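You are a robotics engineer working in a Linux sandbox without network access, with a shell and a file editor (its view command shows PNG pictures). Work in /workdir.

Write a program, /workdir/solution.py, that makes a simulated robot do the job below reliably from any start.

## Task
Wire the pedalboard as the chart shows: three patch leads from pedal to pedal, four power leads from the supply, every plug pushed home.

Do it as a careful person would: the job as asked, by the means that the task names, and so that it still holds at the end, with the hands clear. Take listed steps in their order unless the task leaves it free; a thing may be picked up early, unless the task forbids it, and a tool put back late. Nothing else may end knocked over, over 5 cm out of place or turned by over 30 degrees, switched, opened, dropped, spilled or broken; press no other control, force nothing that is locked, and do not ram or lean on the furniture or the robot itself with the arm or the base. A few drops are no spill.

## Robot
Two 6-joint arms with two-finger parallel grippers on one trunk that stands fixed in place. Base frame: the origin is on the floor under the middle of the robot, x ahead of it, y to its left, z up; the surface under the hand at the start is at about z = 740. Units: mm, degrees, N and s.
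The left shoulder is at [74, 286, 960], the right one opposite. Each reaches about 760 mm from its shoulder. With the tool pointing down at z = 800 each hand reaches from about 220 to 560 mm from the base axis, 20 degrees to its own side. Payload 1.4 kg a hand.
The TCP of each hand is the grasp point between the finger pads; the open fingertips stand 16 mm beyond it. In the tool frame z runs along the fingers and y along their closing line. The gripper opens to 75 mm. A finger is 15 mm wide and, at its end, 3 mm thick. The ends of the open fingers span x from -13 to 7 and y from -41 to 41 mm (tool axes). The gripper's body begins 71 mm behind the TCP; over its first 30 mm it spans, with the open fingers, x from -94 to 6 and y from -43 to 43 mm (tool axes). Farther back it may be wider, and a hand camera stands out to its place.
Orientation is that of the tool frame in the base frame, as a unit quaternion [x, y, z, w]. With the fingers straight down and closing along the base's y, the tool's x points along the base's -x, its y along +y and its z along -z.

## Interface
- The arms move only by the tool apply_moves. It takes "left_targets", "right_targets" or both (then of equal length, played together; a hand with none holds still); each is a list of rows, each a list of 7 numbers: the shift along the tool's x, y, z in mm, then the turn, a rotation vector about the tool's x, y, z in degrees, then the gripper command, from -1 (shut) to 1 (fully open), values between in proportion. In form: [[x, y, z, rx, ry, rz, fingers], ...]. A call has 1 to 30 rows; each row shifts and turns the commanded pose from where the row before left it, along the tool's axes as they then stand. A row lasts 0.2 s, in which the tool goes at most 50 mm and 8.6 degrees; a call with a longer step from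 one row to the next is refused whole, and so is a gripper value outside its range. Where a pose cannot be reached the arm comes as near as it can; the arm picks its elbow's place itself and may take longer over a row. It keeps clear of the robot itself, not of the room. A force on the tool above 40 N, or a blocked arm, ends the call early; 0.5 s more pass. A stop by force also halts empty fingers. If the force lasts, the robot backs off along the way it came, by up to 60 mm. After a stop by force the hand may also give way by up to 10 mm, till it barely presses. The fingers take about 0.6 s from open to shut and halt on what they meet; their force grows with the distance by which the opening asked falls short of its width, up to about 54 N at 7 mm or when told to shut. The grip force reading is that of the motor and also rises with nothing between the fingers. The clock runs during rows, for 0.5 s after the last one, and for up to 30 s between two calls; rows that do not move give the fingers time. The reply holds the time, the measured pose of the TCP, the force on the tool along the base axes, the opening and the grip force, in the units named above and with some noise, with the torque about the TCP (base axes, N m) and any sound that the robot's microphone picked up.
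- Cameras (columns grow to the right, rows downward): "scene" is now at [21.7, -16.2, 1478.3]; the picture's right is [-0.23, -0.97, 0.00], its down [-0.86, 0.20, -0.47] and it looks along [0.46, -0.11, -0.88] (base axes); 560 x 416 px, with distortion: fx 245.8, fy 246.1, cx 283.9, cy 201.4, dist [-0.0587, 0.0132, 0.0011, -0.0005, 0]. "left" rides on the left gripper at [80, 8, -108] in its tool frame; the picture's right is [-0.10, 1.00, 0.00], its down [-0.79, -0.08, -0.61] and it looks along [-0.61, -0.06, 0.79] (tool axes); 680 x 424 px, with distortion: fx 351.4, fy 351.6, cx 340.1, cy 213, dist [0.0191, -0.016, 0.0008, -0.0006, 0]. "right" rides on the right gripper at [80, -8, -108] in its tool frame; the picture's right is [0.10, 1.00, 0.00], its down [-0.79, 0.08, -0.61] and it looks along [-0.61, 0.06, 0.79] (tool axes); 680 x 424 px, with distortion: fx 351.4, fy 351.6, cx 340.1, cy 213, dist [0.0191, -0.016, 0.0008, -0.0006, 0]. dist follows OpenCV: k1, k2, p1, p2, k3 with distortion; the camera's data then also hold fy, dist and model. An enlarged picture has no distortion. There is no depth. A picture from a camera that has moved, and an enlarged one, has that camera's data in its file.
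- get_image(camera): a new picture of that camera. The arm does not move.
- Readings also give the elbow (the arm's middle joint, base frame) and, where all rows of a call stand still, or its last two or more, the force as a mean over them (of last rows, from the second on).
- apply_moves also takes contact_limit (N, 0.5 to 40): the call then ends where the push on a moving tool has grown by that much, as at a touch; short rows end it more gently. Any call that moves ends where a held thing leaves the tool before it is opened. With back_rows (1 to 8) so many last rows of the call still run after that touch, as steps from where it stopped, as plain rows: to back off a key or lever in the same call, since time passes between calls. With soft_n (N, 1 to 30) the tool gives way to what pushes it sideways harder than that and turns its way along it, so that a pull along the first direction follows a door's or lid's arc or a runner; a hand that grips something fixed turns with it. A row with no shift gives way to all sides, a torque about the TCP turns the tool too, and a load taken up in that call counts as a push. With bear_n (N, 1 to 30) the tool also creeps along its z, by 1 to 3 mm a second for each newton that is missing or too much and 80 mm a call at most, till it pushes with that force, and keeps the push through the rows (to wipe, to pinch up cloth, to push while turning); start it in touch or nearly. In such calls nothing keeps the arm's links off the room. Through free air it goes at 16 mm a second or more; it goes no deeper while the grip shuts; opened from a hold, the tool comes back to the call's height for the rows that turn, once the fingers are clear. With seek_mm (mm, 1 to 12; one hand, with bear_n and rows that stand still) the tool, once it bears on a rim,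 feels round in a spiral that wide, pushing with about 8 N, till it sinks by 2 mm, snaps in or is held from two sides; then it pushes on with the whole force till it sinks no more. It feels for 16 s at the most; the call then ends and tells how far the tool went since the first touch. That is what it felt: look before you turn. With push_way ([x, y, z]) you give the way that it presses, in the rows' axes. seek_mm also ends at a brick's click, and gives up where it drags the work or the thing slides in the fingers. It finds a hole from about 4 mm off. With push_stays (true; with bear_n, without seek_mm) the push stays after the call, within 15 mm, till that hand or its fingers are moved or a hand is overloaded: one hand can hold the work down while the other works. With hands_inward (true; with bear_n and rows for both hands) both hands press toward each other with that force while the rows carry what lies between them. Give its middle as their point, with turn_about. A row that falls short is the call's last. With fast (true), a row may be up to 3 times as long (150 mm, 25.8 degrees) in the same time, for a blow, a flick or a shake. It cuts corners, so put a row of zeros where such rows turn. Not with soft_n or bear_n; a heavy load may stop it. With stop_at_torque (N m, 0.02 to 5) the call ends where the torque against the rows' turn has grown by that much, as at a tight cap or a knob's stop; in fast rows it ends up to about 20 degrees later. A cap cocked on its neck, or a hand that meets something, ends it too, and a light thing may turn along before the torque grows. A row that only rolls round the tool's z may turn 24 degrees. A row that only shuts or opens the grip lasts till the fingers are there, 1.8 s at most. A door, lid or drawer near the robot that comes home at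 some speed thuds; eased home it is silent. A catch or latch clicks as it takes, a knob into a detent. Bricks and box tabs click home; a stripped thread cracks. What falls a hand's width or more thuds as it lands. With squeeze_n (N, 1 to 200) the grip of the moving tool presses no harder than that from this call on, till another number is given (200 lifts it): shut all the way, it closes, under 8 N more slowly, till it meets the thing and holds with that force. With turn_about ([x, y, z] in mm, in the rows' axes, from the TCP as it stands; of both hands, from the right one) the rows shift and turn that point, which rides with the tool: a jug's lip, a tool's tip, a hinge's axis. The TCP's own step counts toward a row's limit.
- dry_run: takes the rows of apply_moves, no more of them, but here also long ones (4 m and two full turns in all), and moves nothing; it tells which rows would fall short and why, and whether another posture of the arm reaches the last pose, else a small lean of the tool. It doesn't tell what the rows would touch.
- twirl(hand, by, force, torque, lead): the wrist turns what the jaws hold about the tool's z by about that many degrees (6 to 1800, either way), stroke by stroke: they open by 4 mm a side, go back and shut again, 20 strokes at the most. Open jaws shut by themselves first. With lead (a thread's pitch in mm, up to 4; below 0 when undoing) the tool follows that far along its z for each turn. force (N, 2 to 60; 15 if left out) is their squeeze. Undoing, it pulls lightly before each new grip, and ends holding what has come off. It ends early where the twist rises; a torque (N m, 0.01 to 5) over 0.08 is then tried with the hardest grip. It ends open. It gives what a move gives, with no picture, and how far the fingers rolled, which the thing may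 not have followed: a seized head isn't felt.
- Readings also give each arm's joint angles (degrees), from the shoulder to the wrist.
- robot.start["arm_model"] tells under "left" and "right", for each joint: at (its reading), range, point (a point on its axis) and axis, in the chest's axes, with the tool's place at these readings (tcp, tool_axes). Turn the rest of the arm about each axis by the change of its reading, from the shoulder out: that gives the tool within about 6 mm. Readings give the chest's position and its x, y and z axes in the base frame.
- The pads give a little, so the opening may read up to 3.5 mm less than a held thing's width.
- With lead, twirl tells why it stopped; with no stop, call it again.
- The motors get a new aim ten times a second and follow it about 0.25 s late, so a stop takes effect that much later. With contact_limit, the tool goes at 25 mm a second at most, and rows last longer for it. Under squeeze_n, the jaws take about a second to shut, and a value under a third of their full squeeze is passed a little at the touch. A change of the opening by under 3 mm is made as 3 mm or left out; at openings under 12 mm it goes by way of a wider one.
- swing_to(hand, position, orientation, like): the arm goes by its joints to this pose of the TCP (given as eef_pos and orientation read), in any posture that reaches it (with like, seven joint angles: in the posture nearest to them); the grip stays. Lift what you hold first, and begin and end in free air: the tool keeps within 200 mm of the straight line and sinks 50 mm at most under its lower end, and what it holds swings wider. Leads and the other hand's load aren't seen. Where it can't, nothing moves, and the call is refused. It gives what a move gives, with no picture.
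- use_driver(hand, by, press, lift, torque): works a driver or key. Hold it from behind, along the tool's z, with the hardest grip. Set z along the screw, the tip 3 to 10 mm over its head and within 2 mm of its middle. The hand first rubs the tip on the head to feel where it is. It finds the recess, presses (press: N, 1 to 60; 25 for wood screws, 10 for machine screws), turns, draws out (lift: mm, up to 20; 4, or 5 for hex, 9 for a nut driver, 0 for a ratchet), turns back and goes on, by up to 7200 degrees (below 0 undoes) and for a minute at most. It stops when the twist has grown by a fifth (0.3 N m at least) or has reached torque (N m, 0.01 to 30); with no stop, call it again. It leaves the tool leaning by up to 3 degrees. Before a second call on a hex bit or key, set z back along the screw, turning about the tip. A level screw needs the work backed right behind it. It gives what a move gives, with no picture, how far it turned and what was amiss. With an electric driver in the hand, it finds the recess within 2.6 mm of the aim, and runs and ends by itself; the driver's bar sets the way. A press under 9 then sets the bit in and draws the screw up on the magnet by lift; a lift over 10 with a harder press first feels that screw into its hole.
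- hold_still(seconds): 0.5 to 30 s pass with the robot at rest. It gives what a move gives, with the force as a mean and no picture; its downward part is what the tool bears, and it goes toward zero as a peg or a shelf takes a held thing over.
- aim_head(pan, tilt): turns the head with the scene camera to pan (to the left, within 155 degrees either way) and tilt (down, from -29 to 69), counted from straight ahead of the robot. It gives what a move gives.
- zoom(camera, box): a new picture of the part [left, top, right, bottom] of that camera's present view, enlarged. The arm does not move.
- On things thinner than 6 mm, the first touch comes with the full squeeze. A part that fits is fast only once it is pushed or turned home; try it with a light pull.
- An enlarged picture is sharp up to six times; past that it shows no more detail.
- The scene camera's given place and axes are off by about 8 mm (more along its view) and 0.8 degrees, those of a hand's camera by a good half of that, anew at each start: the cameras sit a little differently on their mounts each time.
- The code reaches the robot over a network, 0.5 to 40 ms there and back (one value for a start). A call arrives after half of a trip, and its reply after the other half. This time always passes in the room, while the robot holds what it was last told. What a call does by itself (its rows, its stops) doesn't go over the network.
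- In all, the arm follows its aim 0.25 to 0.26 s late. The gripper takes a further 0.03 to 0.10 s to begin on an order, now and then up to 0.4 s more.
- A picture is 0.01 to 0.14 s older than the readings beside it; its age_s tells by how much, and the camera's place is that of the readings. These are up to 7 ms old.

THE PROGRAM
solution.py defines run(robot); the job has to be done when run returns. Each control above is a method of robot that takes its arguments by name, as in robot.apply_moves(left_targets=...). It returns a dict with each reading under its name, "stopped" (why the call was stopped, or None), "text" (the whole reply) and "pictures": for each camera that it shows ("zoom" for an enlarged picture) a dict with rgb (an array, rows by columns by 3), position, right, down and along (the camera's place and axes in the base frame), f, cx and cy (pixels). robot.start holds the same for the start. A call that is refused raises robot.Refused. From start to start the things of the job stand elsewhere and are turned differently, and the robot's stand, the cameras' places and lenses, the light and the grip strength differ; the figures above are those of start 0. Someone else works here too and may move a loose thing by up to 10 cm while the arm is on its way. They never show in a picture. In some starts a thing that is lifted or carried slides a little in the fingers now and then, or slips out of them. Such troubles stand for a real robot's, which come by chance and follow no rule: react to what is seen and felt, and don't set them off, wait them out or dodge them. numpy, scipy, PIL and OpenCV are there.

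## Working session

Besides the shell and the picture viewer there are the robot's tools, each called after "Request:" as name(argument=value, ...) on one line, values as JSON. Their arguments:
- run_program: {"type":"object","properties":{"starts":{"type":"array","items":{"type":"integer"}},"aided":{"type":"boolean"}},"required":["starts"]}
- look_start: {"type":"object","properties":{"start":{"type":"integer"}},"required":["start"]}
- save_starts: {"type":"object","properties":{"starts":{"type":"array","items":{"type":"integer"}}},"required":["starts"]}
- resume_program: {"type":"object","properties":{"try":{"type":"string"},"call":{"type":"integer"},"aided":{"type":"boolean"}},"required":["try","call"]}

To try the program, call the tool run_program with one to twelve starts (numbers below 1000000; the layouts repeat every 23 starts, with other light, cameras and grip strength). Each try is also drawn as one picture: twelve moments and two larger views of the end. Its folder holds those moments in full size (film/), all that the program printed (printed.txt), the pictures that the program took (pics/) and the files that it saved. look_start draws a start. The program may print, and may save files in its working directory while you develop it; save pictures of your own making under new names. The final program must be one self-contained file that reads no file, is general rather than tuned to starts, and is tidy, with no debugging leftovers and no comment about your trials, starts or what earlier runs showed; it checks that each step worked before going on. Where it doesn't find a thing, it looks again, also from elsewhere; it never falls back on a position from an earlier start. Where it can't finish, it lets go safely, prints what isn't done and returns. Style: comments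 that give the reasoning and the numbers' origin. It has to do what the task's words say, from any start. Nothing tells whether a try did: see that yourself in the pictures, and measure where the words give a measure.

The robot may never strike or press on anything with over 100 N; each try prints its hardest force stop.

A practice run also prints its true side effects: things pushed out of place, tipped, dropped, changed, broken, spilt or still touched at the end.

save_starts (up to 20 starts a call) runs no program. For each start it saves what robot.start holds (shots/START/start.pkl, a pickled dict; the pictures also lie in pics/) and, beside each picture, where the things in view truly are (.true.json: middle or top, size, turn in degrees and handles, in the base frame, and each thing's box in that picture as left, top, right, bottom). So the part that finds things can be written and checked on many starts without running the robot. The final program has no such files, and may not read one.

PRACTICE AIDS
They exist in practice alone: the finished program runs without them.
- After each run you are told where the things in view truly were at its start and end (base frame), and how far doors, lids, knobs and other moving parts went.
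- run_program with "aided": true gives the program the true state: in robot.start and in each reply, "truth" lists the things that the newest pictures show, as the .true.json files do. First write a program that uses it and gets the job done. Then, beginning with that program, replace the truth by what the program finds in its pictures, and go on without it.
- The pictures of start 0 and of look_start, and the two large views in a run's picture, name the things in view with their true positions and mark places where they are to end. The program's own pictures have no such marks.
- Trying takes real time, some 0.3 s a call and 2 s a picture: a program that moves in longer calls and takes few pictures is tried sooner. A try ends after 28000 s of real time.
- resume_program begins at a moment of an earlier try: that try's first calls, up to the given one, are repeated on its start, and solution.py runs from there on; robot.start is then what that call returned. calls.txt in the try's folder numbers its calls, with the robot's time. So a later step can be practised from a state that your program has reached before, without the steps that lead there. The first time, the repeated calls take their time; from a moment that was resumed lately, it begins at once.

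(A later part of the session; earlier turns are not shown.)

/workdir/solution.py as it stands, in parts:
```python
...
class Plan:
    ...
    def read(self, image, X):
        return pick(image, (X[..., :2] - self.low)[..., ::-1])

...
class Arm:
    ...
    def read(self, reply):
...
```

View /workdir/dev/m1.png

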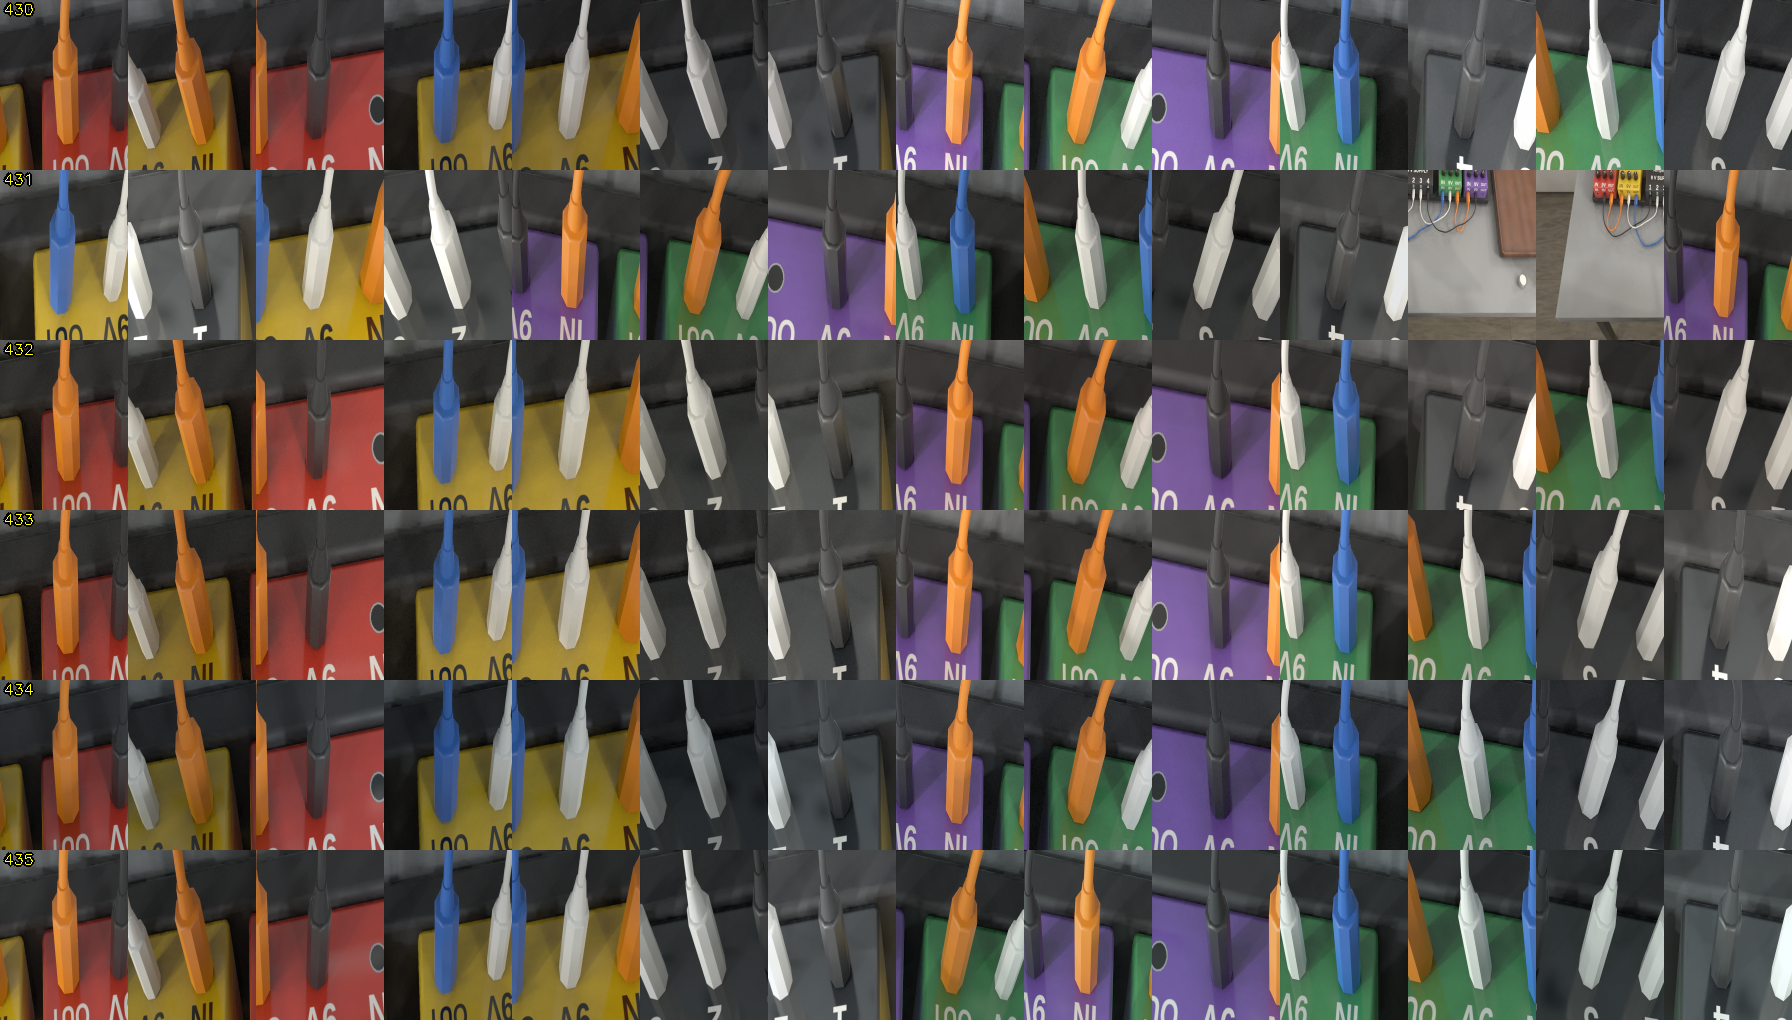

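View /workdir/dev/m2.png

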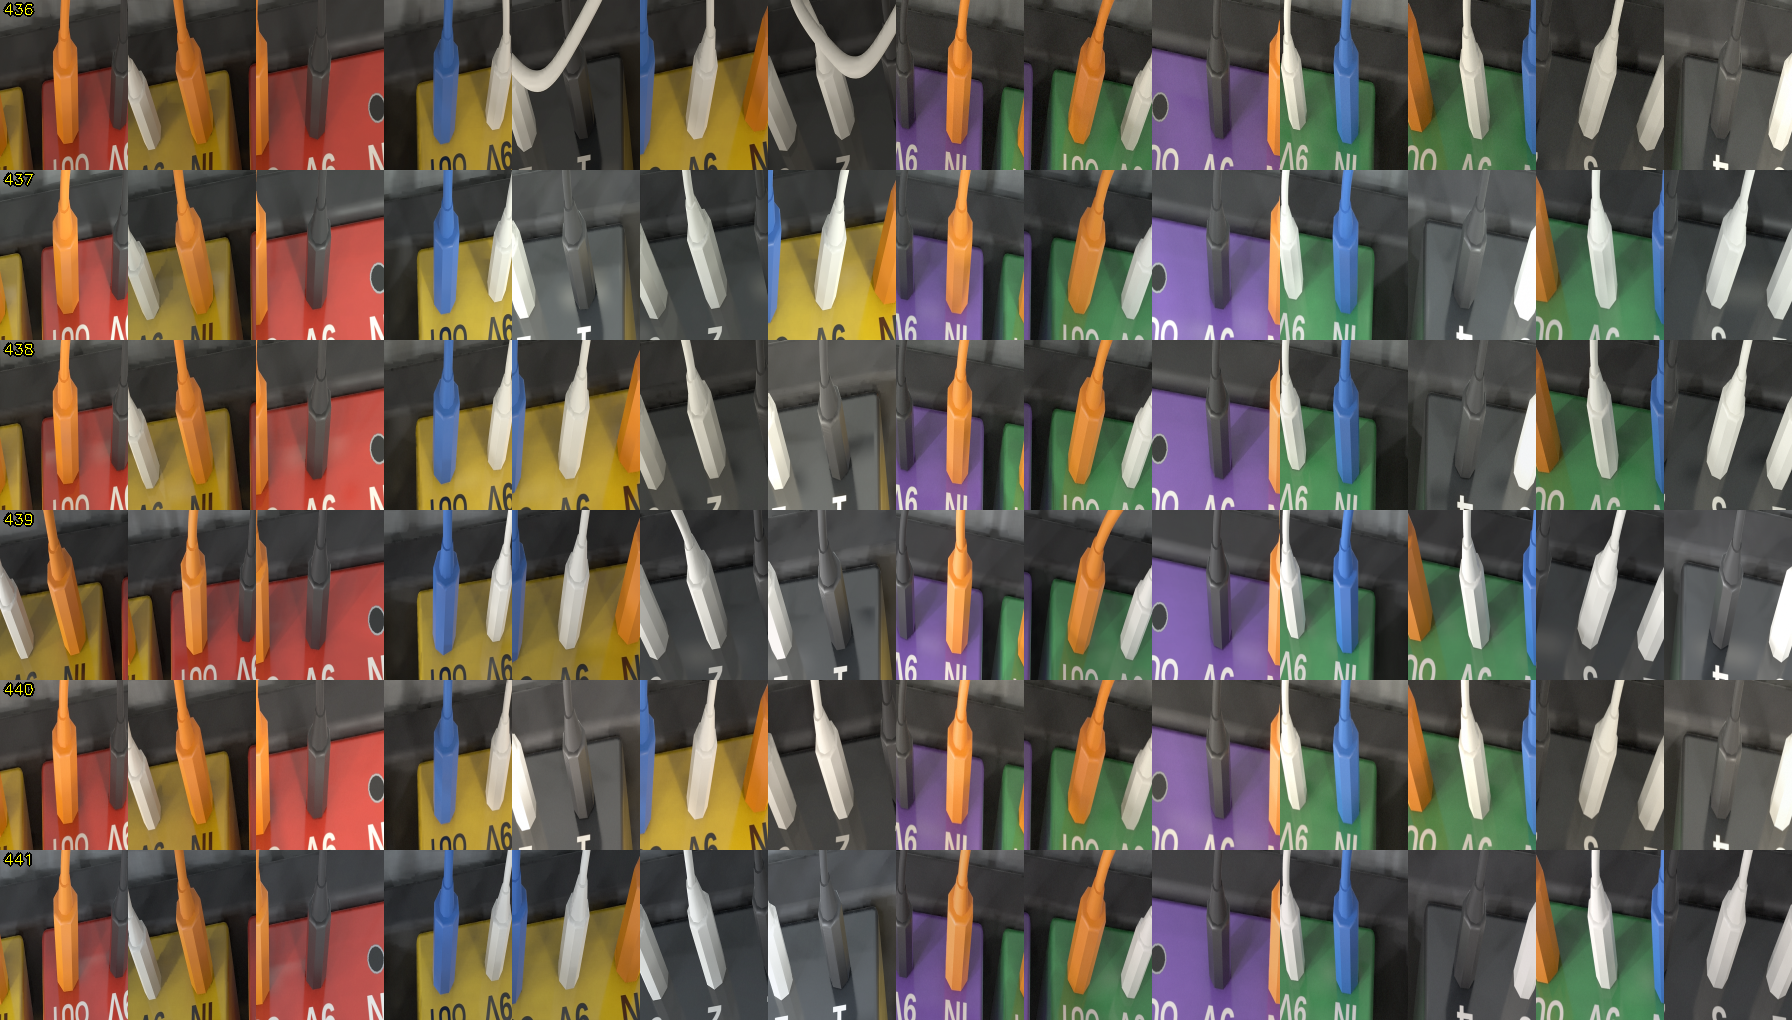

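```bash
cd /workdir; grep -nE "dbg|DBG|open\(|pickle|truth|imwrite|/workdir|\b(trial|runs?) [0-9]|start [0-9]" solution.py; grep -nE "^(import|from) " solution.py; python -c "import ast;ast.parse(open('solution.py').read());print('parses')"; cmp solution.py runs/068_start441/solution.py && echo "same file as tried"
```

```text
12:from collections import namedtuple
13:import copy
15:import cv2
16:import numpy as np
17:from PIL import Image, ImageDraw, ImageFont
18:from scipy.spatial.transform import Rotation
parses
same file as tried
```

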